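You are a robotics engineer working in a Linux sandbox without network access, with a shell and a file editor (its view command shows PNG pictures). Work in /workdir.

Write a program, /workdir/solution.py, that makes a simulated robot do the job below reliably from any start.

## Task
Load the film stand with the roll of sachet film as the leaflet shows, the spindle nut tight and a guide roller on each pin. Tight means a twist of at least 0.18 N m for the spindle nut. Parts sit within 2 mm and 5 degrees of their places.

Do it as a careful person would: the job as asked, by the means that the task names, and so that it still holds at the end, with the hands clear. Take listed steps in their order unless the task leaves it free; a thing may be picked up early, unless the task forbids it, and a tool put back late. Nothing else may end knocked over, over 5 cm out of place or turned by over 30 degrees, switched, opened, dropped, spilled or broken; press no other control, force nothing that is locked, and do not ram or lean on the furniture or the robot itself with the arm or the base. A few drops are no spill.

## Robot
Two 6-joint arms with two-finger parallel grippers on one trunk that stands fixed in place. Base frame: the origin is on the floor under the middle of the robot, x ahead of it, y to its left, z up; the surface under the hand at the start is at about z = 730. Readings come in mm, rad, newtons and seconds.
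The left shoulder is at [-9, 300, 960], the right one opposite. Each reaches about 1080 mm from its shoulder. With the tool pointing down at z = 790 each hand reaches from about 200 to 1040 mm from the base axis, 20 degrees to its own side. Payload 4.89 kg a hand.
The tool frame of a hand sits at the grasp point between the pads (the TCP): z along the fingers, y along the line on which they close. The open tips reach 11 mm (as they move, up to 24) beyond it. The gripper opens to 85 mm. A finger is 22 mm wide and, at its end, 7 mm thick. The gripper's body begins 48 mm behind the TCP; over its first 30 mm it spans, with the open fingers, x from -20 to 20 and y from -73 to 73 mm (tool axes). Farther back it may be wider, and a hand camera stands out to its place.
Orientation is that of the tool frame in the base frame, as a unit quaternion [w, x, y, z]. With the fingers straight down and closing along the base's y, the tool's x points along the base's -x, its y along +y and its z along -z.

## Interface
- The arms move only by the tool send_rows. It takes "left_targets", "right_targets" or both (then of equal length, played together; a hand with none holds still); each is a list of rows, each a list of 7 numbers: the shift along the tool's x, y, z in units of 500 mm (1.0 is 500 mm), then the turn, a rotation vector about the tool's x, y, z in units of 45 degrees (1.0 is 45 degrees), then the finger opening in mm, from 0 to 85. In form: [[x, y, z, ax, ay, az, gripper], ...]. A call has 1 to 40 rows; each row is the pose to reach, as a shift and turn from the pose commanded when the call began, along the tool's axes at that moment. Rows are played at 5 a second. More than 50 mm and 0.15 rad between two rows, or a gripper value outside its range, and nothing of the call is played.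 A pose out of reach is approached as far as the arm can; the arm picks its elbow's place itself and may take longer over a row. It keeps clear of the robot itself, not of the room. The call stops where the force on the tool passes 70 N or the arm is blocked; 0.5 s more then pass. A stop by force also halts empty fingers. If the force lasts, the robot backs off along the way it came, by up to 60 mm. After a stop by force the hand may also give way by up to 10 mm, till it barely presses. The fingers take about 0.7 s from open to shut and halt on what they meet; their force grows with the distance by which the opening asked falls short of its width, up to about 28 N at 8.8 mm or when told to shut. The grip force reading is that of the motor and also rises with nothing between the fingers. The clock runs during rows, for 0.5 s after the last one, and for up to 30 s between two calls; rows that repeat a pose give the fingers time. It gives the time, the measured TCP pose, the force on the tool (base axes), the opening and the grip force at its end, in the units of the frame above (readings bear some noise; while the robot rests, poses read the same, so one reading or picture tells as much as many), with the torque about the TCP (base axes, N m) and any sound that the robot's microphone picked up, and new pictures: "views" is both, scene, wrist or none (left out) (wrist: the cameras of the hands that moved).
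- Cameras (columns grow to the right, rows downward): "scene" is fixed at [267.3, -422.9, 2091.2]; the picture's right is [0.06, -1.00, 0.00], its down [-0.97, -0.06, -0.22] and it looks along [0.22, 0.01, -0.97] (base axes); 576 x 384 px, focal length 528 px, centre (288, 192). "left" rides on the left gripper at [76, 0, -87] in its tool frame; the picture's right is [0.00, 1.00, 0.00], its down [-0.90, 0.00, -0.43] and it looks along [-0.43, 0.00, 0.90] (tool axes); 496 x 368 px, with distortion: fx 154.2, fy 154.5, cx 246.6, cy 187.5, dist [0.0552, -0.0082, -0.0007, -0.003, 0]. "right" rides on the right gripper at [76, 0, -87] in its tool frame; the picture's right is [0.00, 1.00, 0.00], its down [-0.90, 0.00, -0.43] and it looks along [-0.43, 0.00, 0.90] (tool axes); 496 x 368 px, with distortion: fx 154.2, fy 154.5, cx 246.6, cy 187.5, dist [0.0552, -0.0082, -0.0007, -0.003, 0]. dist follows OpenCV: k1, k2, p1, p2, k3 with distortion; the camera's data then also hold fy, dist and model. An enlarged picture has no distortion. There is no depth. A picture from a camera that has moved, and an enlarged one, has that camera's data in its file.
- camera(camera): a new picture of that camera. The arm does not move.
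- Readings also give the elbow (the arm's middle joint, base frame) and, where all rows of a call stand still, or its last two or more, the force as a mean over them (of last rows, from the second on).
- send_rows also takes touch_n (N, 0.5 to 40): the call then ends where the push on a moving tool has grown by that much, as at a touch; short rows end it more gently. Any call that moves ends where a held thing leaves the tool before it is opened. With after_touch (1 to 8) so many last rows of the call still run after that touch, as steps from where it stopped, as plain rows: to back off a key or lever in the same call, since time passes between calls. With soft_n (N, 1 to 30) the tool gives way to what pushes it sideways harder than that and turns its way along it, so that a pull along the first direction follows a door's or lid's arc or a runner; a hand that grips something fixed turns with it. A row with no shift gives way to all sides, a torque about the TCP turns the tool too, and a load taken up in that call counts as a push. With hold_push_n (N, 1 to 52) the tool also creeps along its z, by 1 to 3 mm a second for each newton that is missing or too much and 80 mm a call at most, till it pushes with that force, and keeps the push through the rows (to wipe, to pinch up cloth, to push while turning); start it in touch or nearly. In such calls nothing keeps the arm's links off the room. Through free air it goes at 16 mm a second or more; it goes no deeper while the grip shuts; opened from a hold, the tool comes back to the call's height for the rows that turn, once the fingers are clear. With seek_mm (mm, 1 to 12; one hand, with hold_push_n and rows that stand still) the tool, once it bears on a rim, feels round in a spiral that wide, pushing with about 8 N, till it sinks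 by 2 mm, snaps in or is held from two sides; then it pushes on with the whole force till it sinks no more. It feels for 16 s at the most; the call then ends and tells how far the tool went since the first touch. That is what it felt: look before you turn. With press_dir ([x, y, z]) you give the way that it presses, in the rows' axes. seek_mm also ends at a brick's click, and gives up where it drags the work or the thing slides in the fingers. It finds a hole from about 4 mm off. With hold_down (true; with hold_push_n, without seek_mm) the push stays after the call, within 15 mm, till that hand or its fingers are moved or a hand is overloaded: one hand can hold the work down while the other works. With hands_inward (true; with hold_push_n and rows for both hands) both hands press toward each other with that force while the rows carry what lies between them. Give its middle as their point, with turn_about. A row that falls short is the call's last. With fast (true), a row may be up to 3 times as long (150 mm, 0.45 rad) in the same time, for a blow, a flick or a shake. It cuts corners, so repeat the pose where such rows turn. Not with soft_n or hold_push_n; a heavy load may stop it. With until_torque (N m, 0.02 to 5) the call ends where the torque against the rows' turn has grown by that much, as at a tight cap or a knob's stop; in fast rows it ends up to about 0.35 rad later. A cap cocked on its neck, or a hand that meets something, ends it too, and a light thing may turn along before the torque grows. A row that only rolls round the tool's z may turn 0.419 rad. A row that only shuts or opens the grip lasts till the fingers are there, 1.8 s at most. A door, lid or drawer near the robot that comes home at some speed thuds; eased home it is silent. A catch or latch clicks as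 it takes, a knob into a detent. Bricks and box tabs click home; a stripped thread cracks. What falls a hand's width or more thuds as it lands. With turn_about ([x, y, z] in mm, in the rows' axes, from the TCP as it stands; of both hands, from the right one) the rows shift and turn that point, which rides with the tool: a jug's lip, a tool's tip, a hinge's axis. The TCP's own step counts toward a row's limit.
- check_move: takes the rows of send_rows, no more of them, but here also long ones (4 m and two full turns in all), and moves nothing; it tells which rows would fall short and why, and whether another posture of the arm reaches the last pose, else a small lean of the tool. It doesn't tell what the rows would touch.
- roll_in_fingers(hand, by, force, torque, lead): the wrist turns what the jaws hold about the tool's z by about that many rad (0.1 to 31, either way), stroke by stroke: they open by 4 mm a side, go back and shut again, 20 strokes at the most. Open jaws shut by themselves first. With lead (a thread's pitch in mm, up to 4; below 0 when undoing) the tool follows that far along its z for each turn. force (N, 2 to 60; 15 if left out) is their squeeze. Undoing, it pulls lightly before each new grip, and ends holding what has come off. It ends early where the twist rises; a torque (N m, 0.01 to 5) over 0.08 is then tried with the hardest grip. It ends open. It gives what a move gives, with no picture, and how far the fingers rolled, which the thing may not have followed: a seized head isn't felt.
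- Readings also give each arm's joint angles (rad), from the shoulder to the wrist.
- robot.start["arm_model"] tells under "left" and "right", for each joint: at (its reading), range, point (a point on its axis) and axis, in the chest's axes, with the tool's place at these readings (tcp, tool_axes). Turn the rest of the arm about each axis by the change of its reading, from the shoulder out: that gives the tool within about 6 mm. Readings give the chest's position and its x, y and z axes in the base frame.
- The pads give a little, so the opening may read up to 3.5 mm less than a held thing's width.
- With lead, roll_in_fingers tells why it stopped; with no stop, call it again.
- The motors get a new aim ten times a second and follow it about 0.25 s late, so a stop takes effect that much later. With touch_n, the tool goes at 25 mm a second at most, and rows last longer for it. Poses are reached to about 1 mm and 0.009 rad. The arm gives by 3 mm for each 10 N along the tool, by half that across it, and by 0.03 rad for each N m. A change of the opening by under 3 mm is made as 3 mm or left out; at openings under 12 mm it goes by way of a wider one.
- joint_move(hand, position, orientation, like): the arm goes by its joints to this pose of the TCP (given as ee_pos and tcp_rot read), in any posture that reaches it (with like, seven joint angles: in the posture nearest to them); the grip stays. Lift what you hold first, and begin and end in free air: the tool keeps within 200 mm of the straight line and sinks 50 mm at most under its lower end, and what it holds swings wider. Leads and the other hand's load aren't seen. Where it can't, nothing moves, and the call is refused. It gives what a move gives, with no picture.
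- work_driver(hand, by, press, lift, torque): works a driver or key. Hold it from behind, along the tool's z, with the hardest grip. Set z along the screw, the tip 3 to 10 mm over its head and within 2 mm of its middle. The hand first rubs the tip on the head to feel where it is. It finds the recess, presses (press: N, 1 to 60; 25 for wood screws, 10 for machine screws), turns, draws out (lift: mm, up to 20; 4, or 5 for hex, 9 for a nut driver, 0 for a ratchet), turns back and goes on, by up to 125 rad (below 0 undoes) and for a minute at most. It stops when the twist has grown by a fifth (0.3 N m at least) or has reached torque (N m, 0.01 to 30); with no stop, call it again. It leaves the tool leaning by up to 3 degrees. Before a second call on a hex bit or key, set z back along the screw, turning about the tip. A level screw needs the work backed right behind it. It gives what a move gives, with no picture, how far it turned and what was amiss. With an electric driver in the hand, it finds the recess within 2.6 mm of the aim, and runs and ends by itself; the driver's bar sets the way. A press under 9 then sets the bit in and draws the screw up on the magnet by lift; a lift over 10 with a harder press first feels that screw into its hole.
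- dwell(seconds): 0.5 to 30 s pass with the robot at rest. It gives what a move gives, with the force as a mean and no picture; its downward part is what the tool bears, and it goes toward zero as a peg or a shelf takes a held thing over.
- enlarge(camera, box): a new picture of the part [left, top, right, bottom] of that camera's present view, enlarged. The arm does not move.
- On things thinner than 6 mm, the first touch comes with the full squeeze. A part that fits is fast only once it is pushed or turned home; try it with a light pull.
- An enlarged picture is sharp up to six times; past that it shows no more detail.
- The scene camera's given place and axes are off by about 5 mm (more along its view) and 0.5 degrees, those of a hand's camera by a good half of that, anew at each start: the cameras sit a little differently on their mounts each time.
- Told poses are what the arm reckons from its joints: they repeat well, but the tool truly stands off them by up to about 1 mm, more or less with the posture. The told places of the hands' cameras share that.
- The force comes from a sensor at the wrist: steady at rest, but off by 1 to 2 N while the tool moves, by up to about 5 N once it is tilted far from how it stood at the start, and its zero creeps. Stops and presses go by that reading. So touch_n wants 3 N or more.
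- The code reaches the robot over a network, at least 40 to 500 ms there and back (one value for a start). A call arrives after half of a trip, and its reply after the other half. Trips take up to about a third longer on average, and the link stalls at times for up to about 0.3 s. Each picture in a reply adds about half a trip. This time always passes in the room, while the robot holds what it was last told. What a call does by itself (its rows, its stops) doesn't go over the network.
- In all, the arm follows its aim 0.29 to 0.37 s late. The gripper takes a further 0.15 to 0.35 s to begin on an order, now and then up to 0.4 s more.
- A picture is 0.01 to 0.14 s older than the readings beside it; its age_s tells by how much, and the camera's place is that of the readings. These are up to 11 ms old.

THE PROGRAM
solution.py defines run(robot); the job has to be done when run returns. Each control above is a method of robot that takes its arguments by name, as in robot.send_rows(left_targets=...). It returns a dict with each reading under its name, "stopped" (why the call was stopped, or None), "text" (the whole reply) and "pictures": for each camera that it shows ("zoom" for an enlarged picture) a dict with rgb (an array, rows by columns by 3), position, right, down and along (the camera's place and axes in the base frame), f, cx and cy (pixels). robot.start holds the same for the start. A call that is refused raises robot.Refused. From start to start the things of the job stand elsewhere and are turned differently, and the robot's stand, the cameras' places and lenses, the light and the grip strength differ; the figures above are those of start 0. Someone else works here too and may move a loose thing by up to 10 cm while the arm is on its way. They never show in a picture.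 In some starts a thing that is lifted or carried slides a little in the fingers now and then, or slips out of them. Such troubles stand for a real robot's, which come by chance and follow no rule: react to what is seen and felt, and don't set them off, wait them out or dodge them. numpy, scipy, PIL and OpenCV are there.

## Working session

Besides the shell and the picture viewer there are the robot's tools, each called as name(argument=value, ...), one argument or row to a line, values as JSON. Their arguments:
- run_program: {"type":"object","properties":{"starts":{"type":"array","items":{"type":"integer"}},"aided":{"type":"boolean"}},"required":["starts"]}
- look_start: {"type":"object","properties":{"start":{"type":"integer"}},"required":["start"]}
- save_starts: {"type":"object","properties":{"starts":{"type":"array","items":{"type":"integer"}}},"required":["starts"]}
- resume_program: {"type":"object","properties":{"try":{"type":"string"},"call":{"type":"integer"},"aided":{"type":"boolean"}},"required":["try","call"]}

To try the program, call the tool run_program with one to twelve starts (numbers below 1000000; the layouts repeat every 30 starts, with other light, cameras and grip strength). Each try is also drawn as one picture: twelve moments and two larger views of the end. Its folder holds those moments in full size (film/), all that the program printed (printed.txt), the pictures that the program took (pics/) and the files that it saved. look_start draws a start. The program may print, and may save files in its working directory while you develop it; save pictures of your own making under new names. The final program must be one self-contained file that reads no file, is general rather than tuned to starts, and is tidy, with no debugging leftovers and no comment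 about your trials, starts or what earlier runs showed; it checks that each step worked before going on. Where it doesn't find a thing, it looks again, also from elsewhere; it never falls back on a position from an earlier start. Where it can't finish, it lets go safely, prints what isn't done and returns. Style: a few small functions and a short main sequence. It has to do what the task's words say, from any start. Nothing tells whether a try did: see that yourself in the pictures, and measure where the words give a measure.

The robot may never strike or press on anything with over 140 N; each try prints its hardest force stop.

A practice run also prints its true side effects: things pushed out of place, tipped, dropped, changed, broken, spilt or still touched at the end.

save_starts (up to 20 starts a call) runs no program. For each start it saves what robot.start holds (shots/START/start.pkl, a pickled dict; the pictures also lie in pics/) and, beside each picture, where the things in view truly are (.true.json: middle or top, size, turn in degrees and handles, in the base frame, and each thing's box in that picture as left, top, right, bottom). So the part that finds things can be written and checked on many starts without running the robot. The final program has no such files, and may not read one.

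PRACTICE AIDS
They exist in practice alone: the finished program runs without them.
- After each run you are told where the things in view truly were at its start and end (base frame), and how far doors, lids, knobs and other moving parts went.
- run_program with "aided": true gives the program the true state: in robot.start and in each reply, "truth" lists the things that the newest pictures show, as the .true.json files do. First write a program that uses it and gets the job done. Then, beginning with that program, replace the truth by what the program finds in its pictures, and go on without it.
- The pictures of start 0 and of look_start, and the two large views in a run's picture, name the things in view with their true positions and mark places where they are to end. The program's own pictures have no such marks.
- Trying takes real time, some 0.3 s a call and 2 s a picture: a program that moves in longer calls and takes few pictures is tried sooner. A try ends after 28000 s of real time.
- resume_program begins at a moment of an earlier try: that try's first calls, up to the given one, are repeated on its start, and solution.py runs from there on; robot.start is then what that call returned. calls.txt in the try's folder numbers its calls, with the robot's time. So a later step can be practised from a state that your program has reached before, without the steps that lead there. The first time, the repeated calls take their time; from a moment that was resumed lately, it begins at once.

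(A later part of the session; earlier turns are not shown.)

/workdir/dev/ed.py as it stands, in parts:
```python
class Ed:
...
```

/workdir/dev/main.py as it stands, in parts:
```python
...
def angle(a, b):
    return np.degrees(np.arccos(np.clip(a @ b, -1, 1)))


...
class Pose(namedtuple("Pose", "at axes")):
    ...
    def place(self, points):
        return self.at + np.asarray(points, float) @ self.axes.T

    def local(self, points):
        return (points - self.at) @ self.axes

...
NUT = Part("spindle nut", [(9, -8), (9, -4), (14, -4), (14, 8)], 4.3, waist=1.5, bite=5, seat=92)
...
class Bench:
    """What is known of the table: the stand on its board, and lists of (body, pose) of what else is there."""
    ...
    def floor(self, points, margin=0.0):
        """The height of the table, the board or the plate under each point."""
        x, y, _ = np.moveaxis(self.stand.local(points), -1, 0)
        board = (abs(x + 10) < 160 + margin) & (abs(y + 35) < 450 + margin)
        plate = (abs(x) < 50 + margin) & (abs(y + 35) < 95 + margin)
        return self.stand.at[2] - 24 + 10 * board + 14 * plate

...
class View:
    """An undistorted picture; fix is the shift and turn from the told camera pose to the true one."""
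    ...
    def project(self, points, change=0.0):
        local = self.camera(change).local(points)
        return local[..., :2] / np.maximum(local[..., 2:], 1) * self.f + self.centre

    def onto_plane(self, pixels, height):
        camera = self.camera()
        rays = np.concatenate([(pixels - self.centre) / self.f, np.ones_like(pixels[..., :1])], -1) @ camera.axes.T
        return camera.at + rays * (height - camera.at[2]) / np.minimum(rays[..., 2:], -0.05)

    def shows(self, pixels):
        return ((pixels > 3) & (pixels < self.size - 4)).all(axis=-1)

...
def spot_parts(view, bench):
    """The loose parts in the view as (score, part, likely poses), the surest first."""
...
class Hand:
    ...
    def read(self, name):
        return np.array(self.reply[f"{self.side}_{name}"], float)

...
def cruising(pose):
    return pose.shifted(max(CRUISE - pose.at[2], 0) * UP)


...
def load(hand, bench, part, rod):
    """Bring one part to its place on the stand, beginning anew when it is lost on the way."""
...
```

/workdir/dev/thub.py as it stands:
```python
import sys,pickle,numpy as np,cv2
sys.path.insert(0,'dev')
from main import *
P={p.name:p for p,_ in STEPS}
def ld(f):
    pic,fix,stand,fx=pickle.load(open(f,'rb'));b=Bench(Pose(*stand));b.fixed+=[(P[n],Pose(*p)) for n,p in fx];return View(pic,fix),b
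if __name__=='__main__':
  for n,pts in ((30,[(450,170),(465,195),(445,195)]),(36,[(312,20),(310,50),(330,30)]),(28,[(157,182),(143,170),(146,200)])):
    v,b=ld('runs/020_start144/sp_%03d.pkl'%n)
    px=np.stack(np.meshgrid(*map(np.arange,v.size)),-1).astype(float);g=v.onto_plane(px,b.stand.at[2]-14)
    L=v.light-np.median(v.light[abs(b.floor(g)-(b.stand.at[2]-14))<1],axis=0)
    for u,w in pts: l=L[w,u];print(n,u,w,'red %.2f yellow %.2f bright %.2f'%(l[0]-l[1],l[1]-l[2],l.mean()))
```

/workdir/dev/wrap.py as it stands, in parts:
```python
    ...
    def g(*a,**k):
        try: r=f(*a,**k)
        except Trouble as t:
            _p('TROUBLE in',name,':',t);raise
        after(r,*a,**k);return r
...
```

```bash
cd /workdir && sed -n 620,900p dev/main.py; cat dev/wrap.py
```

```text
    """The pose of a loose part, from close up; None if it isn't there."""
    view = hand.look(guesses[0].at, 50)
    pose = best_fit(part, guesses, view)
    if pose is None or np.linalg.norm(pose.at - guesses[0].at) > 25:
        return None
    if rival := not part.reversible and best_fit(part, [pose.flipped()], view):
        pose = max(pose, rival, key=lambda fit: agreement(part, fit, view)
                   - 0.05 * abs(bench.resting(part, fit).at[2] - fit.at[2]))
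    vertical = np.copysign(UP, pose.axis)
    level = bench.resting(part, Pose(pose.at, turn_onto(pose.axis, vertical) @ pose.axes))
    tilt_error = np.linalg.norm(pose.at - view.told.at) / 22
    return level if angle(pose.axis, vertical) < tilt_error and abs(level.at[2] - pose.at[2]) < 6 else pose


def survey(hand, bench, place):
    """Look down on the place and note what lies around it; gives each part seen with its likely poses."""
    view = hand.peer(np.r_[place[:2], bench.stand.at[2] - 14], 200)
    if view is None:
        return []
    seen = spot_parts(view, bench)
    bench.loose = [item for item in bench.loose if not view.shows(view.project(item[1].at))]
    bench.loose += [(part, poses[0]) for score, part, poses in seen if score > 0.7]
    return [(part, poses) for _, part, poses in seen]


def find_part(hand, bench, part):
    """Look where such a part was last seen, then all over the table, then once more from other places."""
    for shift in (0, 40):
        stations = [bench.stand.place([x + shift, y + 2 * shift, 0]) for x, ys in SEARCH_ROWS for y in ys]
        leads, visited = [[pose] for body, pose in bench.loose if body is part], []
        while leads or stations:
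            lead = leads.pop(0) if leads else None
            visited.append(lead[0].at if lead else stations.pop(0))
            seen = survey(hand, bench, visited[-1])
            if lead and all(np.linalg.norm(poses[0].at - lead[0].at) > 30 for _, poses in seen):
                seen.append((part, lead))    # on its edge, a part hardly shows from straight above
            further = []
            for guesses in (poses for body, poses in seen if body is part):
                distances = np.linalg.norm((visited - guesses[0].at)[:, :2], axis=1)
                if distances[-1] < 50 and (pose := measure_loose(hand, bench, part, guesses)):
                    return pose
                if distances.min() > 50:
                    further.append(guesses)
            leads = further + leads
    raise Trouble(f"the {part.name} was not found")


def find_on_rod(hand, bench, part, rod):
    """The pose of the part if it is on the rod, else None."""
    hand.travel(Pose(np.r_[bench.tip(rod)[:2], bench.tip(0)[2] + 55], facing()))
    seat = bench.seat(part, rod)
    for height in np.arange(0, bench.tip(rod)[2] - seat.at[2] - part.bottom, 20):
        guesses = [seat.shifted((height + more) * UP) for more in (0, 7, 14)]
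        pose = best_fit(part, guesses, hand.look(guesses[0].at, 50), 3.0)
        if pose and np.linalg.norm((pose.at - seat.at)[:2]) < part.bore:
            return pose
    return None


# ---------------------------------------------------------------- handling the parts

Grasp = namedtuple("Grasp", "cost tool part_pose width opening")


def grasps(bench, part, pose, lean, height):
    """The ways to take the part at this height, with the tool leaning so far from its axis, that touch nothing else."""
    width = 2 * part.radius(height)
    upright = turn_onto(UP, pose.axis) if pose.axis[2] > -0.9999 else spin([np.pi, 0, 0])
    for roll in range(0, 360, 15):
        axes = upright @ facing(roll, lean)
        tilt, yaw = angle(axes[:, 2], -UP), angle(unit(axes[:, 1] * [1, 1, 0]), np.array([0, 1, 0]))
        if tilt > 57 or yaw > 100 or abs(axes[2, 1]) > 0.7:
            continue
        for aside, less, spare in product((0, 11 * axes[2, 0]), (0, 2, 4), (16, 8)):
            contact = [-aside, 0, tip_reach(width) - max(part.bite - less, 0.5)]
            tool = Pose(pose.place(height * UP) - axes @ contact, axes)
            points = tool.place(np.vstack([hull(width + 3), hull(width + spare)]))
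            if min(bench.headroom(points), part.distance(pose.local(points))) > 1:
                room = bench.room(points, ignore=pose.at)
                cost = 2 * max(10 - room, 0) + 2 * less + abs(aside) - 0.5 * spare
                if room > 2:
                    yield Grasp(cost + 0.02 * yaw + 0.1 * tilt + 30 * abs(axes[2, 1]), tool, pose, width, width + spare)
                if room > 10:
                    break


def plan_grasp(hand, bench, part, pose):
    """The grasp that is as nearly along the part's axis as the surroundings and the arm's reach allow."""
    poses = (pose, pose.flipped()) if part.reversible else (pose,)
    leans = (0, 12, 25, 45, 90, 72, 108, 125, 135, 160, 180)
    for lean, height in ((lean, height) for lean in leans for height in part.holds(lean)):
        options = [grasp for way, side in product(poses, {lean, -lean})
                   for grasp in grasps(bench, part, way, side, height)]
        for grasp in sorted(options, key=lambda grasp: grasp.cost)[:16]:
            if not bench.has_failed(grasp.tool) and hand.reaches(backed(grasp.tool, STANDOFF), grasp.tool):
                return grasp
    raise Trouble(f"the {part.name} can't be gripped where it lies")


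def pick(hand, bench, part, pose):
    """Take the part and lift it; gives its pose in the tool's frame."""
    for _ in range(4):
        grasp = plan_grasp(hand, bench, part, pose)
        bench.failed_grasps.append(grasp.tool)
        hand.opening = grasp.opening
        hand.travel(backed(grasp.tool, STANDOFF))
        pose = measure_loose(hand, bench, part, [grasp.part_pose])
        if pose is None:
            raise Trouble(f"the {part.name} is no longer where it was seen")
        if np.linalg.norm(pose.at - grasp.part_pose.at) < 4 and angle(pose.axis, grasp.part_pose.axis) < 8:
            break
        bench.failed_grasps.pop()
    else:
        raise Trouble(f"the {part.name} could not be measured")
    held = grasp.tool.inverse() @ grasp.part_pose
    hand.taken_at = pose @ held.inverse()
    hand.move(backed(hand.taken_at, 35))
    if hand.feel(hand.taken_at):
        raise Trouble(f"the fingers met something beside the {part.name}")
    hand.grip(grasp.width - 12)
    if not -5 < hand.gap - grasp.width < 2:
        hand.grip(grasp.width + 8)
        raise Trouble(f"the fingers did not close on the {part.name} as they should")
    bench.failed_grasps.clear()
    bench.loose = [item for item in bench.loose if np.linalg.norm(item[1].at - pose.at) > 15]
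    hand.move(hand.pose.shifted(20 * UP), 10)
    return held


def measure_held(hand, part, held):
    """The tool's pose, and the part's pose in the tool's frame."""
    if hand.holding:
        view = hand.look((hand.pose @ held).at, 48)
        guesses = [(view.tool @ Pose(held.at, spin([0, swing, 0]) @ held.axes)).shifted(-sag * UP)
                   for sag, swing in product((0, 4, 8, 13), (0, -0.25, 0.25))]
        if pose := best_fit(part, guesses, view) or best_fit(part, guesses, view, 16.0):
            return view.tool, view.tool.inverse() @ pose
    raise Trouble(f"the {part.name} has slipped")


def carrying(held, yaw, point, at, lean=52):
    """The tool pose that brings this point of the held part to at, with the part as upright as the lean allows."""
    axes = turn_onto(facing(yaw) @ held.axis, UP, lean) @ facing(yaw)
    return Pose(at - axes @ held.place(point), axes)


def set_down(hand, tool):
    """Lower what the hand holds to about this tool pose, and let go."""
    hand.travel(cruising(tool))
    hand.feel(tool.shifted(-2 * UP), 5)
    hand.grip(min(hand.gap + 14, 85))
    hand.move(hand.pose.shifted(30 * UP), 10)


def turn_over(hand, bench, part, held):
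    """Set a part that lay the wrong way down on a free spot, turned as far towards upright as the hand can."""
    spots = bench.stand.place([(x, y, 0) for x in (-70, 0) for y in (-300, -230, 150, 220)])
    spots = sorted(spots, key=lambda spot: -bench.room(spot[None]))
    for spot, lean, yaw in product(spots, (52, 45, 38), sorted(range(-90, 91, 30), key=abs)):
        tool = bench.resting(part, carrying(held, yaw, [0, 0, 0], spot, lean) @ held) @ held.inverse()
        points = tool.place(hull(hand.gap + 14))
        lift = max(2 - bench.headroom(points), 0)
        if lift < 8 and bench.room(points) > 15 and hand.reaches(tool):
            return set_down(hand, tool.shifted(lift * UP))
    raise Trouble(f"there is no room to turn the {part.name} over")


def plan_mount(hand, bench, part, rod, held):
    """The yaw at which the hand can take the part farthest down the rod, and how far below the tip that is."""
    tip, end = bench.tip(rod), [0, 0, part.bottom]
    points = np.vstack([hull(part.width), hull(part.width + 14)])
    for depth in np.arange(tip[2] - bench.seat(part, rod).at[2] - part.bottom + 1, 8, -2):
        tools = {yaw: carrying(held, yaw, end, tip - depth * UP) for yaw in range(-90, 91, 30)}
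        rooms = {yaw: min(bench.room(tool.place(points)), bench.headroom(tool.place(points)))
                 for yaw, tool in tools.items()}
        for yaw in sorted(tools, key=lambda yaw: abs(yaw) / 30 - min(rooms[yaw], 12)):
            if rooms[yaw] > 1.8 and hand.reaches(tools[yaw]):
                return yaw, depth
    raise Trouble(f"the hand can't bring the {part.name} onto the stand")


def mount(hand, bench, part, rod, held):
    """Line the held part up with the rod, take it down and let go."""
    tip, end = bench.tip(rod), [0, 0, part.bottom]
    yaw, _ = plan_mount(hand, bench, part, rod, held)
    hand.travel(carrying(held, yaw, end, tip + 25 * UP))
    for _ in range(8):
        tool, held = measure_held(hand, part, held)
        offset = (tool @ held).place(end) - tip
        if np.linalg.norm(offset - 4 * UP) > 1.5:
            hand.feel(carrying(held, yaw, end, tip + 4 * UP), 5, start=tool)
            continue
        depth = plan_mount(hand, bench, part, rod, held)[1]
        if not hand.feel(carrying(held, yaw, end, tip - 9 * UP), 2, start=tool, force=9):
            hand.feel(hand.pose.shifted((9 - depth) * UP))
        if (hand.pose @ held).place(end)[2] < tip[2] - 6.5:
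            hand.grip(part.width + 12)
            return hand.move(hand.pose.shifted(30 * UP), 10)
        hand.move(carrying(held, yaw, end, tip + 10 * UP), 10)
    raise Trouble(f"the {part.name} does not go onto the stand")


def let_go(hand):
    """Put back whatever the hand still holds, and raise the hand."""
    with suppress(Trouble):
        if hand.holding and hand.taken_at:
            set_down(hand, hand.taken_at)
    hand.move(cruising(hand.pose), 20)


def load(hand, bench, part, rod):
    """Bring one part to its place on the stand, beginning anew when it is lost on the way."""
    seat, pose, why = bench.seat(part, rod), None, f"the {part.name} does not settle in its place"
    for _ in range(8):
        pose = pose or find_part(hand, bench, part)
        try:
            held = pick(hand, bench, part, pose)
            if angle(held.axis, -UP) > MOUNTING_LEAN:
                turn_over(hand, bench, part, held)
            else:
                mount(hand, bench, part, rod, held)
        except Trouble as trouble:
            why = str(trouble)
            let_go(hand)
        pose = find_on_rod(hand, bench, part, rod)
        if pose and pose.at[2] - seat.at[2] < SEATED + THREAD_LENGTH * (part is NUT):
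            bench.fixed.append((part, seat))
            return
    raise Trouble(why)


def tighten(hand, bench):
    """Run the nut down its thread till the wrist feels the torque with the nut on the cone."""
    seat, tight = bench.seat(NUT, 0), False
    for attempt in range(8):
        pose = find_on_rod(hand, bench, NUT, 0)
        if pose is None:
            break
        height = pose.at[2] - seat.at[2]
        if tight and height < SEATED:
            return
        hand.opening = NUT.width + 14
        tool = Pose(seat.at + (max(height, 0) + NUT.waist - NUT.bite + tip_reach(NUT.width)) * UP, facing())
        hand.move(tool.shifted(25 * UP))
        hand.feel(tool)
        tight = hand.twist(by=22, force=15, lead=NUT_PITCH, torque=NUT_TORQUE if attempt < 4 else 0.85 * NUT_TORQUE)
        if tight:
            hand.twist(by=3, force=60, torque=LAST_TORQUE)
        hand.move(hand.pose.shifted(25 * UP), 10)
    raise Trouble("the nut is not tight")


def run(robot):
    hand, left = Hand(robot, "right"), Hand(robot, "left")
    todo = list(STEPS)
    try:
        left.move(Pose(np.array([400.0, 350.0, 1100.0]), facing()))
        bench = Bench(measure_stand(hand))
        for part, rod in STEPS:
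            load(hand, bench, part, rod)
            if part is NUT:
                tighten(hand, bench)
            todo.pop(0)
        hand.travel(Pose(bench.stand.place([-200, 0, 230]), facing()))
        print("The film stand is loaded.")
    except (Trouble, robot.Refused) as trouble:
        print(f"Not done: {', '.join(part.name for part, _ in todo)} ({trouble}).")
        with suppress(Trouble, robot.Refused):
            let_go(hand)


# ======================= DEBUG WRAPPER (dev only) =======================
import pickle, time as _time
np.set_printoptions(precision=1,suppress=True,linewidth=200)
_S=dict(n=0,hand=None,log=open('log.txt','w'))
def _p(*a):
    h=_S['hand'];print('[%5.0f]'%(h.reply['t'] if h else 0),*a,file=_S['log'],flush=True)
def _pack(v): return dict(position=v.told.at,right=v.told.axes[:,0],down=v.told.axes[:,1],along=v.told.axes[:,2],f=v.f,cx=v.centre[0]+.5,cy=v.centre[1]+.5,rgb=v.rgb.astype(np.uint8))
def _ov(view,items,tag):
    im=(255*(view.rgb/255.)**.7).astype(np.uint8)
    for shape,pose in items:
        _,px,nr=view.outline(shape,pose);o,w=view.snap(px,nr,3)
        for p,a,b in zip(px,o,w): cv2.circle(im,tuple(int(round(x)) for x in p),1 if len(items)==1 else 0,(0,255,0) if abs(a)<1.3 and b>.3 else (255,0,255),-1)
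    _S['n']+=1;cv2.imwrite('ov_%03d_%s.jpg'%(_S['n'],tag),im[...,::-1]);return _S['n']
def _fmt(p): return 'None' if p is None else '%s tilt %.1f'%(p.at,angle(p.axis,UP))
def _wrap(name,after):
    f=globals()[name]
    def g(*a,**k):
        try: r=f(*a,**k)
        except Trouble as t:
            _p('TROUBLE in',name,':',t);raise
        after(r,*a,**k);return r
    globals()[name]=g
def _bf(r,part,guesses,view,span=6):
    n=_ov(view,[(part,r or guesses[0])],part.name.split()[1]+('' if r else '_none'))
    pickle.dump((part.name,[tuple(g) for g in guesses],_pack(view),view.fix,span),open('bf_%03d.pkl'%n,'wb'))
    _p('   fit#%d'%n,part.name,_fmt(r),'' if r is None else 'agr %.2f d %s'%(agreement(part,r,view),r.at-guesses[0].at))
_wrap('best_fit',_bf)
def _sp(r,view,bench):
    n=_ov(view,[(p,g[0]) for _,p,g in r]+2*[(STAND,bench.stand)],'survey')
    pickle.dump((_pack(view),view.fix,tuple(bench.stand),[(b.name,tuple(p)) for b,p in bench.fixed[5:]]),open('sp_%03d.pkl'%n,'wb'))
    _p('   survey#%d'%n,'; '.join('%s %.2f %s t%.0f'%(p.name.split()[1],sc,g[0].at.round().astype(int),angle(g[0].axis,UP)) for sc,p,g in r))
_wrap('spot_parts',_sp)
_wrap('measure_stand',lambda r,h:_p('stand',r.at,'yaw %.2f'%np.degrees(Rotation.from_matrix(r.axes).as_rotvec()[2]),'fix',h.fix[:3]))
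_wrap('plan_grasp',lambda r,h,b,part,pose:_p('grasp',part.name,_fmt(pose),'tool z',r.tool.axis.round(2).tolist(),'y',r.tool.axes[:,1].round(2).tolist(),'lean %.0f'%angle(r.tool.axis,-r.part_pose.axis),'held',r.tool.local(pose.at),'open',r.opening,'room %.1f head %.1f'%(b.room(r.tool.place(hull(r.opening)),pose.at),b.headroom(r.tool.place(hull(r.width))))))
_wrap('set_down',lambda r,h,tool:_p('set down',tool.at,'tool z',tool.axis.round(2).tolist()))
_wrap('pick',lambda r,h,*a:_p('picked gap',h.read('finger_gap'),'force',h.read('grip_force')))
_wrap('plan_mount',lambda r,*a:_p('   mount plan',r))
_wrap('measure_held',lambda r,h,part,held:_p('   held',r[1].at,'axis',r[1].axis.round(3).tolist(),'change',r[1].at-held.at))
_wrap('find_on_rod',lambda r,h,b,part,rod:_p('on rod',part.name,None if r is None else '%s tilt %.1f'%(r.at-b.seat(part,rod).at,angle(r.axis,UP))))
_swing=Hand.swing
def _swing2(self,goal):
    j=self.read('joint angles');_swing(self,goal);_p('SWING',j.round(2).tolist(),'->',self.read('joint angles').round(2).tolist(),self.reply['stopped'])
Hand.swing=_swing2
for _n in ('mount','find_part','turn_over','let_go','tighten','load'): _wrap(_n,lambda r,*a:None)
_send=Hand.send
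def _send2(self,rows,**o):
    if self.side=='right': _S['hand']=self
    r=_send(self,rows,**o)
    ex=[l for l in self.reply['text'].split('\n') if not l.startswith(('t:','left_','right_','chest')) and 'joints allow' not in l]
    if ex or r: _p('      !',self.pose.at,'F',self.read('wrist_force'),[e[:40]+'..' if 'as much as was asked' in e else e[:200] for e in ex])
    return r
Hand.send=_send2
DROP=False
if DROP:
    _mount=mount;_done=set()
    def mount(hand,bench,part,rod,held):
        if (part,rod) not in _done and np.random.rand()<.7:
            _done.add((part,rod))
            hand.move(cruising(hand.pose),20)
            goal=cruising(Pose(np.r_[bench.tip(rod)[:2],900],hand.pose.axes));rows=hand.rows(goal,20)
            k=np.random.randint(len(rows))
            for r in rows[k:]: r[6]=min(85.,part.width+20.)
            hand.opening=rows[-1][6];hand.send(rows);_p('TESTDROP',part.name,k,len(rows))
            raise Trouble('test drop')
        return _mount(hand,bench,part,rod,held)
FLIP=False
if FLIP:
    _mount=mount;_done=set()
    def mount(hand,bench,part,rod,held):
        rng=np.random.default_rng()
        if (part,rod) not in _done and rng.random()<{RING:.3,HUB:.9,ROLL:0,CONE:.9,NUT:.9,ROLLER:0}[part]:
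            _done.add((part,rod))
            for _ in range(10):
                at=bench.stand.place([rng.uniform(-90,40),rng.uniform(-300,200),0]);at[2]=905
                goal=Pose(at,facing(rng.choice([-90,90,-60,60]),rng.uniform(75,105)*rng.choice([-1,1])))
                if hand.reaches(goal) and bench.room(goal.place(hull(85)))>25 and goal.axis[1]*(at[1]-bench.stand.at[1]+100)<0 and goal.axis[1]<0 or (hand.reaches(goal) and bench.room(goal.place(hull(85)))>25 and goal.axis[1]<0): break
            else: return _mount(hand,bench,part,rod,held)
            if bench.room(goal.place(hull(85)))<25: return _mount(hand,bench,part,rod,held)
            hand.travel(goal);hand.grip(min(85.,part.width+20.));_p('TESTDROP',part.name,goal.at,goal.axis)
            raise Trouble('test drop')
        return _mount(hand,bench,part,rod,held)
_run=run
def run(robot):
    class R:
        def __getattr__(s,n): return getattr(robot,n)
        def roll_in_fingers(s,**k):
            r=robot.roll_in_fingers(**k);_p('rolled',r.get('fingers rolled'),r.get('strokes'),r['stopped'],r['right_ee_pos'],[l for l in r['text'].split('\n') if 'sound' in l or 'heard' in l]);return r
    t=_time.process_time()
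    _run(R());_p('END cpu %.0f'%(_time.process_time()-t))
```

```bash
cd /workdir && ls runs | tail -20 && grep -n "nut" runs/048_start3071/log.txt | cut -c1-260 | head -80; cat dev/showtint.py
```

```text
040_start94
041_start265
042_start150
043_start149
044_start137
045_start138
046_start265
047_start3003
047_start3038
047_start3071
047_start3104
047_start3136
047_start3169
047_start3202
047_start3235
047_start3268
047_start3271
047_start3305
047_start3337
048_start3071
3:[   32]    survey#1 nut 1.00 [ 764 -470  747] t0; roller 0.94 [ 807 -248  770] t0; hub 0.91 [ 900 -209  769] t90; cone 0.86 [ 940 -727  761] t90; hub 0.64 [ 724 -388  769] t90; roll 0.57 [ 732 -396  770] t0
33:[  128]    survey#17 nut 1.00 [ 765 -470  747] t0; roll 0.98 [ 735 -398  770] t0; roller 0.98 [ 809 -245  770] t0; nut 0.79 [ 729 -145  753] t90; nut 0.67 [870 -88 753] t90
61:[  212]    survey#31 roller 1.01 [ 808 -244  770] t0; nut 0.62 [ 769 -471  753] t90
62:[  212]    fit#32 spindle nut None 
64:[  217]    fit#34 spindle nut [ 728.1 -140.3  761.1] tilt 82.8 agr 0.54 d [-1.2  5.   7.9]
65:[  217]    fit#35 spindle nut [ 727.2 -135.2  768.5] tilt 97.9 agr 0.61 d [-0.9  5.1  7.4]
66:[  217] grasp spindle nut [ 728.1 -140.3  761.1] tilt 82.8 tool z [0.13, -0.01, -0.99] y [-0.01, 1.0, -0.01] lean 90 held [ 2.  -0.  19.4] open 44.0 room 69.7 head 15.7
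67:[  223]    fit#36 spindle nut None 
68:[  223] TROUBLE in pick : the spindle nut is no longer where it was seen
69:[  230]    fit#37 spindle nut None 
70:[  230] on rod spindle nut None
71:[  235]    survey#38 nut 1.00 [ 764 -470  747] t0; roller 0.93 [ 807 -247  770] t0
72:[  238]    survey#39 roller 0.98 [ 808 -244  770] t0; nut 0.62 [ 769 -473  753] t90
73:[  238]    fit#40 spindle nut None 
76:[  256]    survey#43 nut 1.01 [ 764 -469  747] t0
77:[  261]    survey#44 nut 0.97 [ 765 -469  747] t0
85:[  302]    survey#52 roller 0.99 [ 808 -244  770] t0; nut 0.70 [ 768 -470  753] t90
86:[  302]    fit#53 spindle nut None 
87:[  308]    survey#54 roller 0.97 [ 808 -246  770] t0; nut 0.79 [ 766 -472  753] t90
90:[  322]    survey#57 nut 0.98 [ 764 -469  747] t0
91:[  326]    survey#58 nut 1.00 [ 765 -469  747] t0; nut 0.81 [ 807 -246  753] t90; nut 0.63 [ 726 -133  754] t65
92:[  331]    survey#59 nut 1.02 [ 765 -470  747] t0; roller 1.01 [873 -81 770] t0; roller 0.97 [ 809 -245  770] t0
93:[  335]    survey#60 roller 1.00 [874 -81 770] t0; roller 0.97 [ 809 -245  770] t0; nut 0.73 [730 -40 753] t90; nut 0.65 [ 730 -136  753] t90
94:[  335]    fit#61 spindle nut [ 728.  -134.5  761.6] tilt 97.9 agr 0.72 d [-2.   1.2  8.4]
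95:[  335]    fit#62 spindle nut [ 727.9 -132.1  761.1] tilt 81.9 agr 0.46 d [-0.1  2.5 -0.5]
96:[  335] grasp spindle nut [ 728.  -134.5  761.6] tilt 97.9 tool z [0.8, 0.01, -0.6] y [-0.01, 1.0, 0.01] lean 45 held [-1.1  0.  20.4] open 44.0 room 43.4 head 10.2
97:[  341]    fit#63 spindle nut None 
98:[  341] TROUBLE in pick : the spindle nut is no longer where it was seen
99:[  348]    fit#64 spindle nut None 
100:[  348] on rod spindle nut None
101:[  353]    survey#65 roller 0.98 [ 808 -244  770] t0; nut 0.66 [ 769 -471  753] t90
102:[  353]    fit#66 spindle nut None 
104:[  358]    fit#68 spindle nut None 
105:[  364]    survey#69 nut 1.01 [ 764 -470  747] t0; roller 0.93 [ 807 -248  770] t0
108:[  379]    survey#72 nut 1.00 [ 764 -469  747] t0
109:[  382]    survey#73 nut 0.97 [ 765 -469  747] t0
110:[  385]    survey#74 roller 0.98 [ 811 -245  770] t0; nut 0.66 [868 -82 753] t90; nut 0.62 [ 762 -461  754] t65
118:[  425]    survey#82 roller 0.97 [ 808 -244  770] t0; nut 0.77 [ 765 -470  754] t65
119:[  425]    fit#83 spindle nut [ 765.5 -469.7  747.5] tilt 8.9 agr 0.92 d [ 0.5  0.6 -6.1]
120:[  425]    fit#84 spindle nut [ 764.9 -469.7  751. ] tilt 171.1 agr 0.76 d [-0.6 -0.   3.5]
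121:[  425] grasp spindle nut [ 765.5 -469.7  747.2] tilt 0.0 tool z [0.0, 0.0, -1.0] y [0.0, 1.0, 0.0] lean 0 held [ 0.   0.  20.9] open 44.0 room 51.2 head 4.5
122:[  430]    fit#85 spindle nut [ 763.3 -469.6  747.8] tilt 0.1 agr 0.89 d [-2.2  0.2  0.6]
123:[  430]    fit#86 spindle nut [ 763.4 -469.6  751.7] tilt 179.4 agr 0.52 d [ 0.1 -0.   3.9]
126:[  444]    fit#87 spindle nut [ 884.8 -423.6  888.9] tilt 0.3 agr 0.77 d [0.3 0.  0.1]
128:[  447]    fit#88 spindle nut [ 884.7 -425.   867.2] tilt 0.4 agr 0.81 d [-0.  -0.   0.1]
132:[  458]    fit#89 spindle nut [ 884.6 -424.5  853.2] tilt 0.3 agr 0.86 d [-0.3 -0.   8. ]
133:[  458] on rod spindle nut [-0.3 -0.   8. ] tilt 0.3
134:[  462]    fit#90 spindle nut [ 884.7 -424.4  853. ] tilt 0.3 agr 0.83 d [-0.2  0.1  7.8]
135:[  462] on rod spindle nut [-0.2  0.1  7.8] tilt 0.3
137:[  541]    fit#91 spindle nut [ 884.7 -424.5  849.6] tilt 0.5 agr 0.79 d [-0.2 -0.   4.4]
138:[  541] on rod spindle nut [-0.2 -0.   4.4] tilt 0.5
140:[  619]    fit#92 spindle nut [ 884.7 -424.3  845.9] tilt 1.3 agr 0.78 d [-0.2  0.2  0.7]
141:[  619] on rod spindle nut [-0.2  0.2  0.7] tilt 1.3
144:[  659]    fit#93 spindle nut [ 884.5 -424.3  845.6] tilt 0.6 agr 0.73 d [-0.4  0.2  0.4]
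145:[  659] on rod spindle nut [-0.4  0.2  0.4] tilt 0.6
import sys,pickle,numpy as np,cv2
sys.path.insert(0,'dev')
from main import *
from thub import ld,P
T=[]
for a in sys.argv[1:]:
    f,name=a.split(':');v,b=ld(f);part=[p for n,p in P.items() if n.endswith(name)][0]
    im=(255*(v.rgb/255.)**.7).astype(np.uint8)[...,::-1].copy();m=tints(v,b)[part]
    im2=im.copy();im2[m>0]=(255,0,255)
    out=[]
    for c in blobs(m):
        blob=cv2.drawContours(np.zeros_like(m),[c],0,1,-1);up=Pose(v.onto_plane(centroid(blob),b.stand.at[2]),np.eye(3))
        r=np.count_nonzero(blob)/max(np.count_nonzero(v.silhouette(part,up)),1)
        if r>.1: sc,g=match_blob(v,b,part,blob);out.append((round(r,2),round(sc,2),g[0].at.round().tolist(),round(angle(g[0].axis,UP))))
    print(a,out)
    T.append(np.hstack([im,im2]))
while len(T)%2:T.append(0*T[0])
cv2.imwrite('dev/m.png',np.vstack([np.hstack(T[i:i+2]) for i in range(0,len(T),2)]))
```

```bash
cd /workdir && tail -30 runs/047_start3071/calls.txt | cut -c1-250; ls dev; ls runs/*/sp_*.pkl | wc -l
```

```text
316 325.1 s send_rows
317 326.2 s send_rows
318 326.5 s enlarge
319 326.9 s check_move
320 327.0 s check_move
321 329.5 s send_rows
322 330.6 s send_rows
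323 330.8 s enlarge
324 331.6 s check_move
325 331.7 s check_move
326 333.8 s send_rows
327 335.0 s send_rows
328 335.1 s enlarge
329 336.2 s check_move
330 336.4 s check_move
331 338.1 s send_rows
332 339.3 s send_rows
333 339.4 s enlarge
334 340.3 s enlarge
335 340.7 s check_move
336 340.8 s check_move
337 340.9 s check_move
338 341.1 s check_move
339 341.2 s check_move
340 341.5 s check_move
341 343.6 s send_rows
342 345.9 s send_rows
343 346.0 s enlarge
344 348.3 s send_rows
345 349.6 s send_rows
base.py
cast.py
core.py
dbg.py
det.py
e1.py
e2.py
e3.py
e4.py
e5.py
e6.py
e7.py
e8.py
ed.py
fix_006_start0.npy
fix_006_start2.npy
m.png
m2.png
main.py
main_v1.py
main_v2.py
mc.py
mc2.py
mkres.py
mont.py
ortho.py
ov.py
ov0.png
ov1.png
ov2.png
raw.py
resume_tail.py
showtint.py
sum.py
sv_a.json
sv_b.json
t1.py
t146.py
t2.py
t3.py
t4.py
t5.py
t6.py
t7.py
t8.py
t9.py
tblind.py
tflip.py
thub.py
tplan.py
tq_tail.py
tq_wrap.py
tstand.py
tsurv.py
vis.py
wrap.py
1286
```

```bash
cd /workdir && cat dev/resume_tail.py | head -40; cat dev/mkres.py; cat dev/thub.py | head -20; cat runs/047_start3071/printed.txt; ls runs/047_start3071 | head
```

```text
# dev only: go on from a moment of an earlier try
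def run(robot):
    hand=Hand(robot,"right");_S['hand']=hand
    hand.fix=np.r_[RES['fix']]
    bench=Bench(Pose(*RES['stand']))
    for part,rod in STEPS[:RES['k']]: bench.fixed.append((part,bench.seat(part,rod)))
    hand.opening=hand.gap
    part,rod=STEPS[RES['k']]
    try:
        find_on_rod(hand,bench,part,rod);load(hand,bench,part,rod);print('ok')
    except Trouble as t: print(t)
import sys,glob,pickle,re
d=glob.glob('runs/%s_start%s'%(sys.argv[1],sys.argv[2]))[0]
pic,fix,stand,fx=pickle.load(open(sorted(glob.glob(d+'/sp_*.pkl'))[-1],'rb'))
t=[float(l[1:6]) for l in open(d+'/log.txt') if 'TESTDROP' in l][-1]
call=[int(l.split()[0]) for l in open(d+'/calls.txt') if float(l.split()[1])<=t+.5][-1]
open('solution.py','w').write(open('dev/main.py').read()+open('dev/wrap.py').read()+'\nRES=dict(fix=%r,stand=(np.array(%r),np.array(%r)),k=%d)\n'%(fix.tolist(),stand[0].tolist(),stand[1].tolist(),len(fx))+open('dev/resume_tail.py').read())
print(d,call)
import sys,pickle,numpy as np,cv2
sys.path.insert(0,'dev')
from main import *
P={p.name:p for p,_ in STEPS}
def ld(f):
    pic,fix,stand,fx=pickle.load(open(f,'rb'));b=Bench(Pose(*stand));b.fixed+=[(P[n],Pose(*p)) for n,p in fx];return View(pic,fix),b
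if __name__=='__main__':
  for n,pts in ((30,[(450,170),(465,195),(445,195)]),(36,[(312,20),(310,50),(330,30)]),(28,[(157,182),(143,170),(146,200)])):
    v,b=ld('runs/020_start144/sp_%03d.pkl'%n)
    px=np.stack(np.meshgrid(*map(np.arange,v.size)),-1).astype(float);g=v.onto_plane(px,b.stand.at[2]-14)
    L=v.light-np.median(v.light[abs(b.floor(g)-(b.stand.at[2]-14))<1],axis=0)
    for u,w in pts: l=L[w,u];print(n,u,w,'red %.2f yellow %.2f bright %.2f'%(l[0]-l[1],l[1]-l[2],l.mean()))
Not done: spindle nut, guide roller, guide roller (a pose was out of reach).
calls.txt
film
film.png
pics
printed.txt
solution.py
```

```bash
cd /workdir && cat dev/main.py > solution.py && cat >> solution.py <<'EOF'

def run(robot):
    hand=Hand(robot,"right")
    print(hand.pose, hand.read("joint angles"))
    hand.opening=hand.gap
    rows=hand.rows(cruising(hand.pose),20)
    print(robot.check_move(right_targets=rows)["text"])
    r=robot.send_rows(right_targets=rows+rows[-1:]);print(r["text"])
EOF
```

```text
(no output)
```

resume_program(
  try="047_start3071",
  call=343,
)

```text
start 3071: the program ran to its end; ended at 349 s after 3 calls; force stops 0; side effects: none; picture: runs/049_start3071/film.png
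truly, at the start (base frame, mm): cork brake ring middle [790.0, -189.0, 744.0], turned 1.0 degrees; flanged hub middle [919.0, -182.0, 750.0], turned 91.0 degrees; film roll middle [733.0, -398.0, 771.0], turned 64.0 degrees; clamping cone middle [934.0, -740.0, 750.0], turned 33.0 degrees; guide roller middle [873.0, -83.0, 771.0], turned 101.0 degrees; guide roller middle [808.0, -246.0, 771.0], turned 126.0 degrees; spindle nut middle [764.0, -470.0, 748.0], turned 42.0 degrees
truly, at the end (base frame, mm): flanged hub middle [885.0, -425.0, 772.0], turned 91.0 degrees; film roll middle [885.0, -425.0, 797.0], turned 63.0 degrees; clamping cone middle [885.0, -425.0, 827.0], turned 33.0 degrees; guide roller middle [873.0, -83.0, 771.0], turned 101.0 degrees; guide roller middle [808.0, -246.0, 771.0], turned 126.0 degrees; spindle nut middle [764.0, -470.0, 748.0], turned 42.0 degrees; film stand base middle [885.0, -460.0, 798.0], turned -90.0 degrees; film stand work board middle [875.0, -460.0, 741.0], turned -90.0 degrees
truly, parts that move: kitchen scale tare button slides from 0 (shut) to 2 (open) mm: -0 at the start, -0 to -0 on the way, -0 at the end
Pose(at=array([ 764.1, -154.1,  808.9]), axes=array([[-0.77174114, -0.08743965, -0.62989675],
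       [-0.35964838,  0.87689796,  0.31890908],
       [ 0.52446988,  0.47265661, -0.70818577]])) [ 0.063  1.241  0.     0.463  0.995  1.204 -0.339]
right hand would fall short: row 7 (row 7: joint 3 at its end (1 is at the shoulder); short by 9.0 mm and 0.0 rad; no clear posture reaches the last pose from here; it does with the tool turned by [0.017, -0.227, -0.122] rad about the base axes)
t: 348.5
left_ee_pos: [399.8, 350.4, 1099.8]
left_tcp_rot: [-0.001, 0.0, 1.0, 0.0]
left_wrist_force: [-0.3, 0.6, -0.4]
left_moment: [-0.09, -0.04, 0.0]
left_finger_gap: 85.0
left_grip_force: 0.1
left_joint angles: [-0.194, -0.415, 0.0, 2.004, 1.588, 1.573, -0.192]
left_elbow: [-106.8, 380.1, 1348.8]
right_ee_pos: [763.1, -154.8, 936.4]
right_tcp_rot: [-0.312, -0.122, 0.917, 0.215]
right_wrist_force: [0.7, 1.9, 1.3]
right_moment: [-0.26, -0.09, 0.11]
right_finger_gap: 44.1
right_grip_force: 0.1
right_joint angles: [0.063, 1.295, 0.0, 0.023, 0.614, 1.204, -0.337]
right_elbow: [468.2, -387.1, 1074.9]
right hand out of reach, approached as far as the arm can: row 7 (row 7: joint 3 at its end (1 is at the shoulder); short by 9.0 mm and 0.0 rad)
right joints allow a turn about the tool's z of: [3.316, -2.618]
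chest position: [-0.0, -0.1, 959.9]
chest axes: [[1.0, 0.0, 0.0001], [0.0, 1.0, 0.0], [-0.0001, 0.0, 1.0]]
```

```bash
cd /workdir && cat > dev/t10.py <<'EOF'
import sys,pickle,numpy as np,cv2,glob
sys.path.insert(0,'dev')
from main import *
from thub import ld,P
# ortho views of the label region in stand-local coordinates
out=[]
fs=sorted(glob.glob('runs/0[34]*/sp_*.pkl'))
seen=set()
for f in fs:
    run=f.split('/')[1]
    if run in seen: continue
    v,b=ld(f)
    xs,ys=np.meshgrid(np.arange(-110,-190,-1.),np.arange(430,250,-1.),indexing='ij')
    pts=b.stand.place(np.stack([xs,ys,0*xs-14],-1))
    px=v.project(pts)
    if v.shows(px).mean()>.97:
        seen.add(run)
        im=cv2.remap(v.rgb,px.astype(np.float32),None,cv2.INTER_LINEAR)
        im=cv2.resize((255*(im/255.)**.7).astype(np.uint8),None,fx=2,fy=2)
        cv2.putText(im,run[9:],(2,12),0,.45,(255,0,0))
        out.append(im)
print(len(out))
out=out[:20]
while len(out)%4: out.append(0*out[0])
cv2.imwrite('dev/m.png',np.vstack([np.hstack(out[i:i+4]) for i in range(0,len(out),4)])[...,::-1])
v,b=ld('runs/048_start3071/sp_031.pkl')
px=np.stack(np.meshgrid(*map(np.arange,v.size)),-1).astype(float);g=v.onto_plane(px,b.stand.at[2]-14)
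L=v.light-np.median(v.light[abs(b.floor(g)-(b.stand.at[2]-14))<1],axis=0)
for a in range(0,360,30):
    u,w=v.project(np.array([764+9*np.cos(np.radians(a)),-470+9*np.sin(np.radians(a)),755.])).round().astype(int)
    l=L[w,u];print(a,v.rgb[w,u],'red %.2f yellow %.2f bright %.2f'%(l[0]-l[1],l[1]-l[2],l.mean()))
EOF
python3 dev/t10.py
```

```text
25
0 [251. 223. 124.] red -0.03 yellow 0.32 bright 0.27
30 [250. 225. 126.] red -0.04 yellow 0.30 bright 0.29
60 [251. 223. 128.] red -0.04 yellow 0.29 bright 0.29
90 [252. 232. 138.] red -0.06 yellow 0.25 bright 0.32
120 [254. 238. 148.] red -0.08 yellow 0.22 bright 0.35
150 [248. 233. 148.] red -0.08 yellow 0.19 bright 0.35
180 [250. 233. 143.] red -0.08 yellow 0.22 bright 0.34
210 [254. 234. 141.] red -0.06 yellow 0.24 bright 0.33
240 [252. 228. 133.] red -0.05 yellow 0.28 bright 0.30
270 [253. 224. 127.] red -0.03 yellow 0.30 bright 0.28
300 [248. 216. 118.] red -0.01 yellow 0.34 bright 0.25
330 [249. 217. 121.] red -0.01 yellow 0.32 bright 0.26
```

View /workdir/dev/m.png

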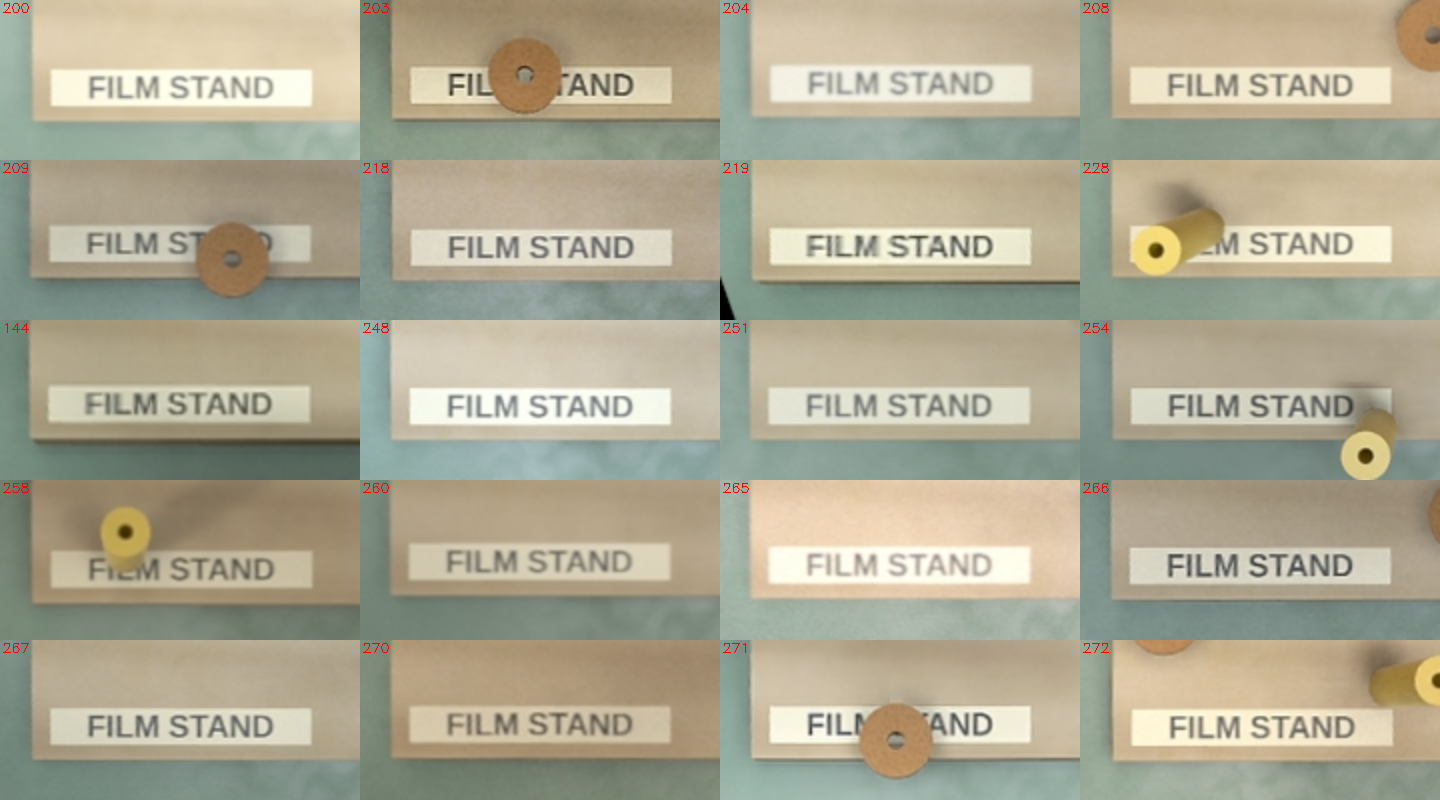

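```bash
cd /workdir && nproc && cp dev/main.py dev/main_v3.py && cat > /tmp/e.py <<'EOF'
import sys;sys.path.insert(0,'dev');from ed import Ed; rep=Ed()
rep('''    dark = (abs(red) < 0.2) & (abs(yellow) < 0.3) & (bright < -1.05)
''','''    dark = (abs(red) < 0.2) & (abs(yellow) < 0.3) & (bright < -1.05)
    glare = grey & (yellow < -0.1) & (bright > 0.1) | (red < 0) & (yellow > 0.1) & (bright > 0.1)
    depth, across, _ = np.moveaxis(bench.stand.local(ground), -1, 0)
    label = (abs(depth + 152) < 14) & (abs(across - 340) < 72)
''')
rep('''             NUT: brass | grey & (yellow < -0.1) & (bright > 0.1),
''','''             NUT: brass | glare & ~label,
''')
rep('''== 0) & (bench.stand.local(ground)[..., 0] < 200)''','''== 0) & (depth < 200)''')
EOF
python3 /tmp/e.py; cat dev/ed.py
cat > dev/t11.py <<'EOF'
import sys,pickle,numpy as np,cv2,glob,importlib
sys.path.insert(0,'dev')
cv2.setNumThreads(1)
import main as new, main_v3 as old
from multiprocessing import Pool
def nuts(M,f):
    P={p.name:p for p,_ in M.STEPS}
    pic,fix,stand,fx=pickle.load(open(f,'rb'));b=M.Bench(M.Pose(*stand));b.fixed+=[(P[n],M.Pose(*p)) for n,p in fx];v=M.View(pic,fix)
    return [(round(s,2),g[0].at.round().astype(int).tolist(),round(M.angle(g[0].axis,M.UP)),b.stand.local(g[0].at)[:2].round().astype(int).tolist()) for s,p,g in M.spot_parts(v,b) if p is M.NUT]
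def one(f):
    try: return f,nuts(old,f),nuts(new,f)
    except Exception as e: return f,None,str(e)
if __name__=='__main__':
    fs=sorted(glob.glob('runs/0[34]*/sp_*.pkl'))
    print(len(fs))
    with Pool() as p: R=p.map(one,fs,4)
    pickle.dump(R,open('/tmp/t11.pkl','wb'))
EOF
export OMP_NUM_THREADS=1 OPENBLAS_NUM_THREADS=1; time timeout 560 python3 dev/t11.py
```

```text
2
class Ed:
    def __init__(s,p='/workdir/dev/main.py'): s.p=p;s.s=open(p).read()
    def __call__(s,a,b):
        assert s.s.count(a)==1,(s.s.count(a),a)
        s.s=s.s.replace(a,b);open(s.p,'w').write(s.s)
466
real	4m36.716s
user	8m59.827s
sys	0m4.086s
```

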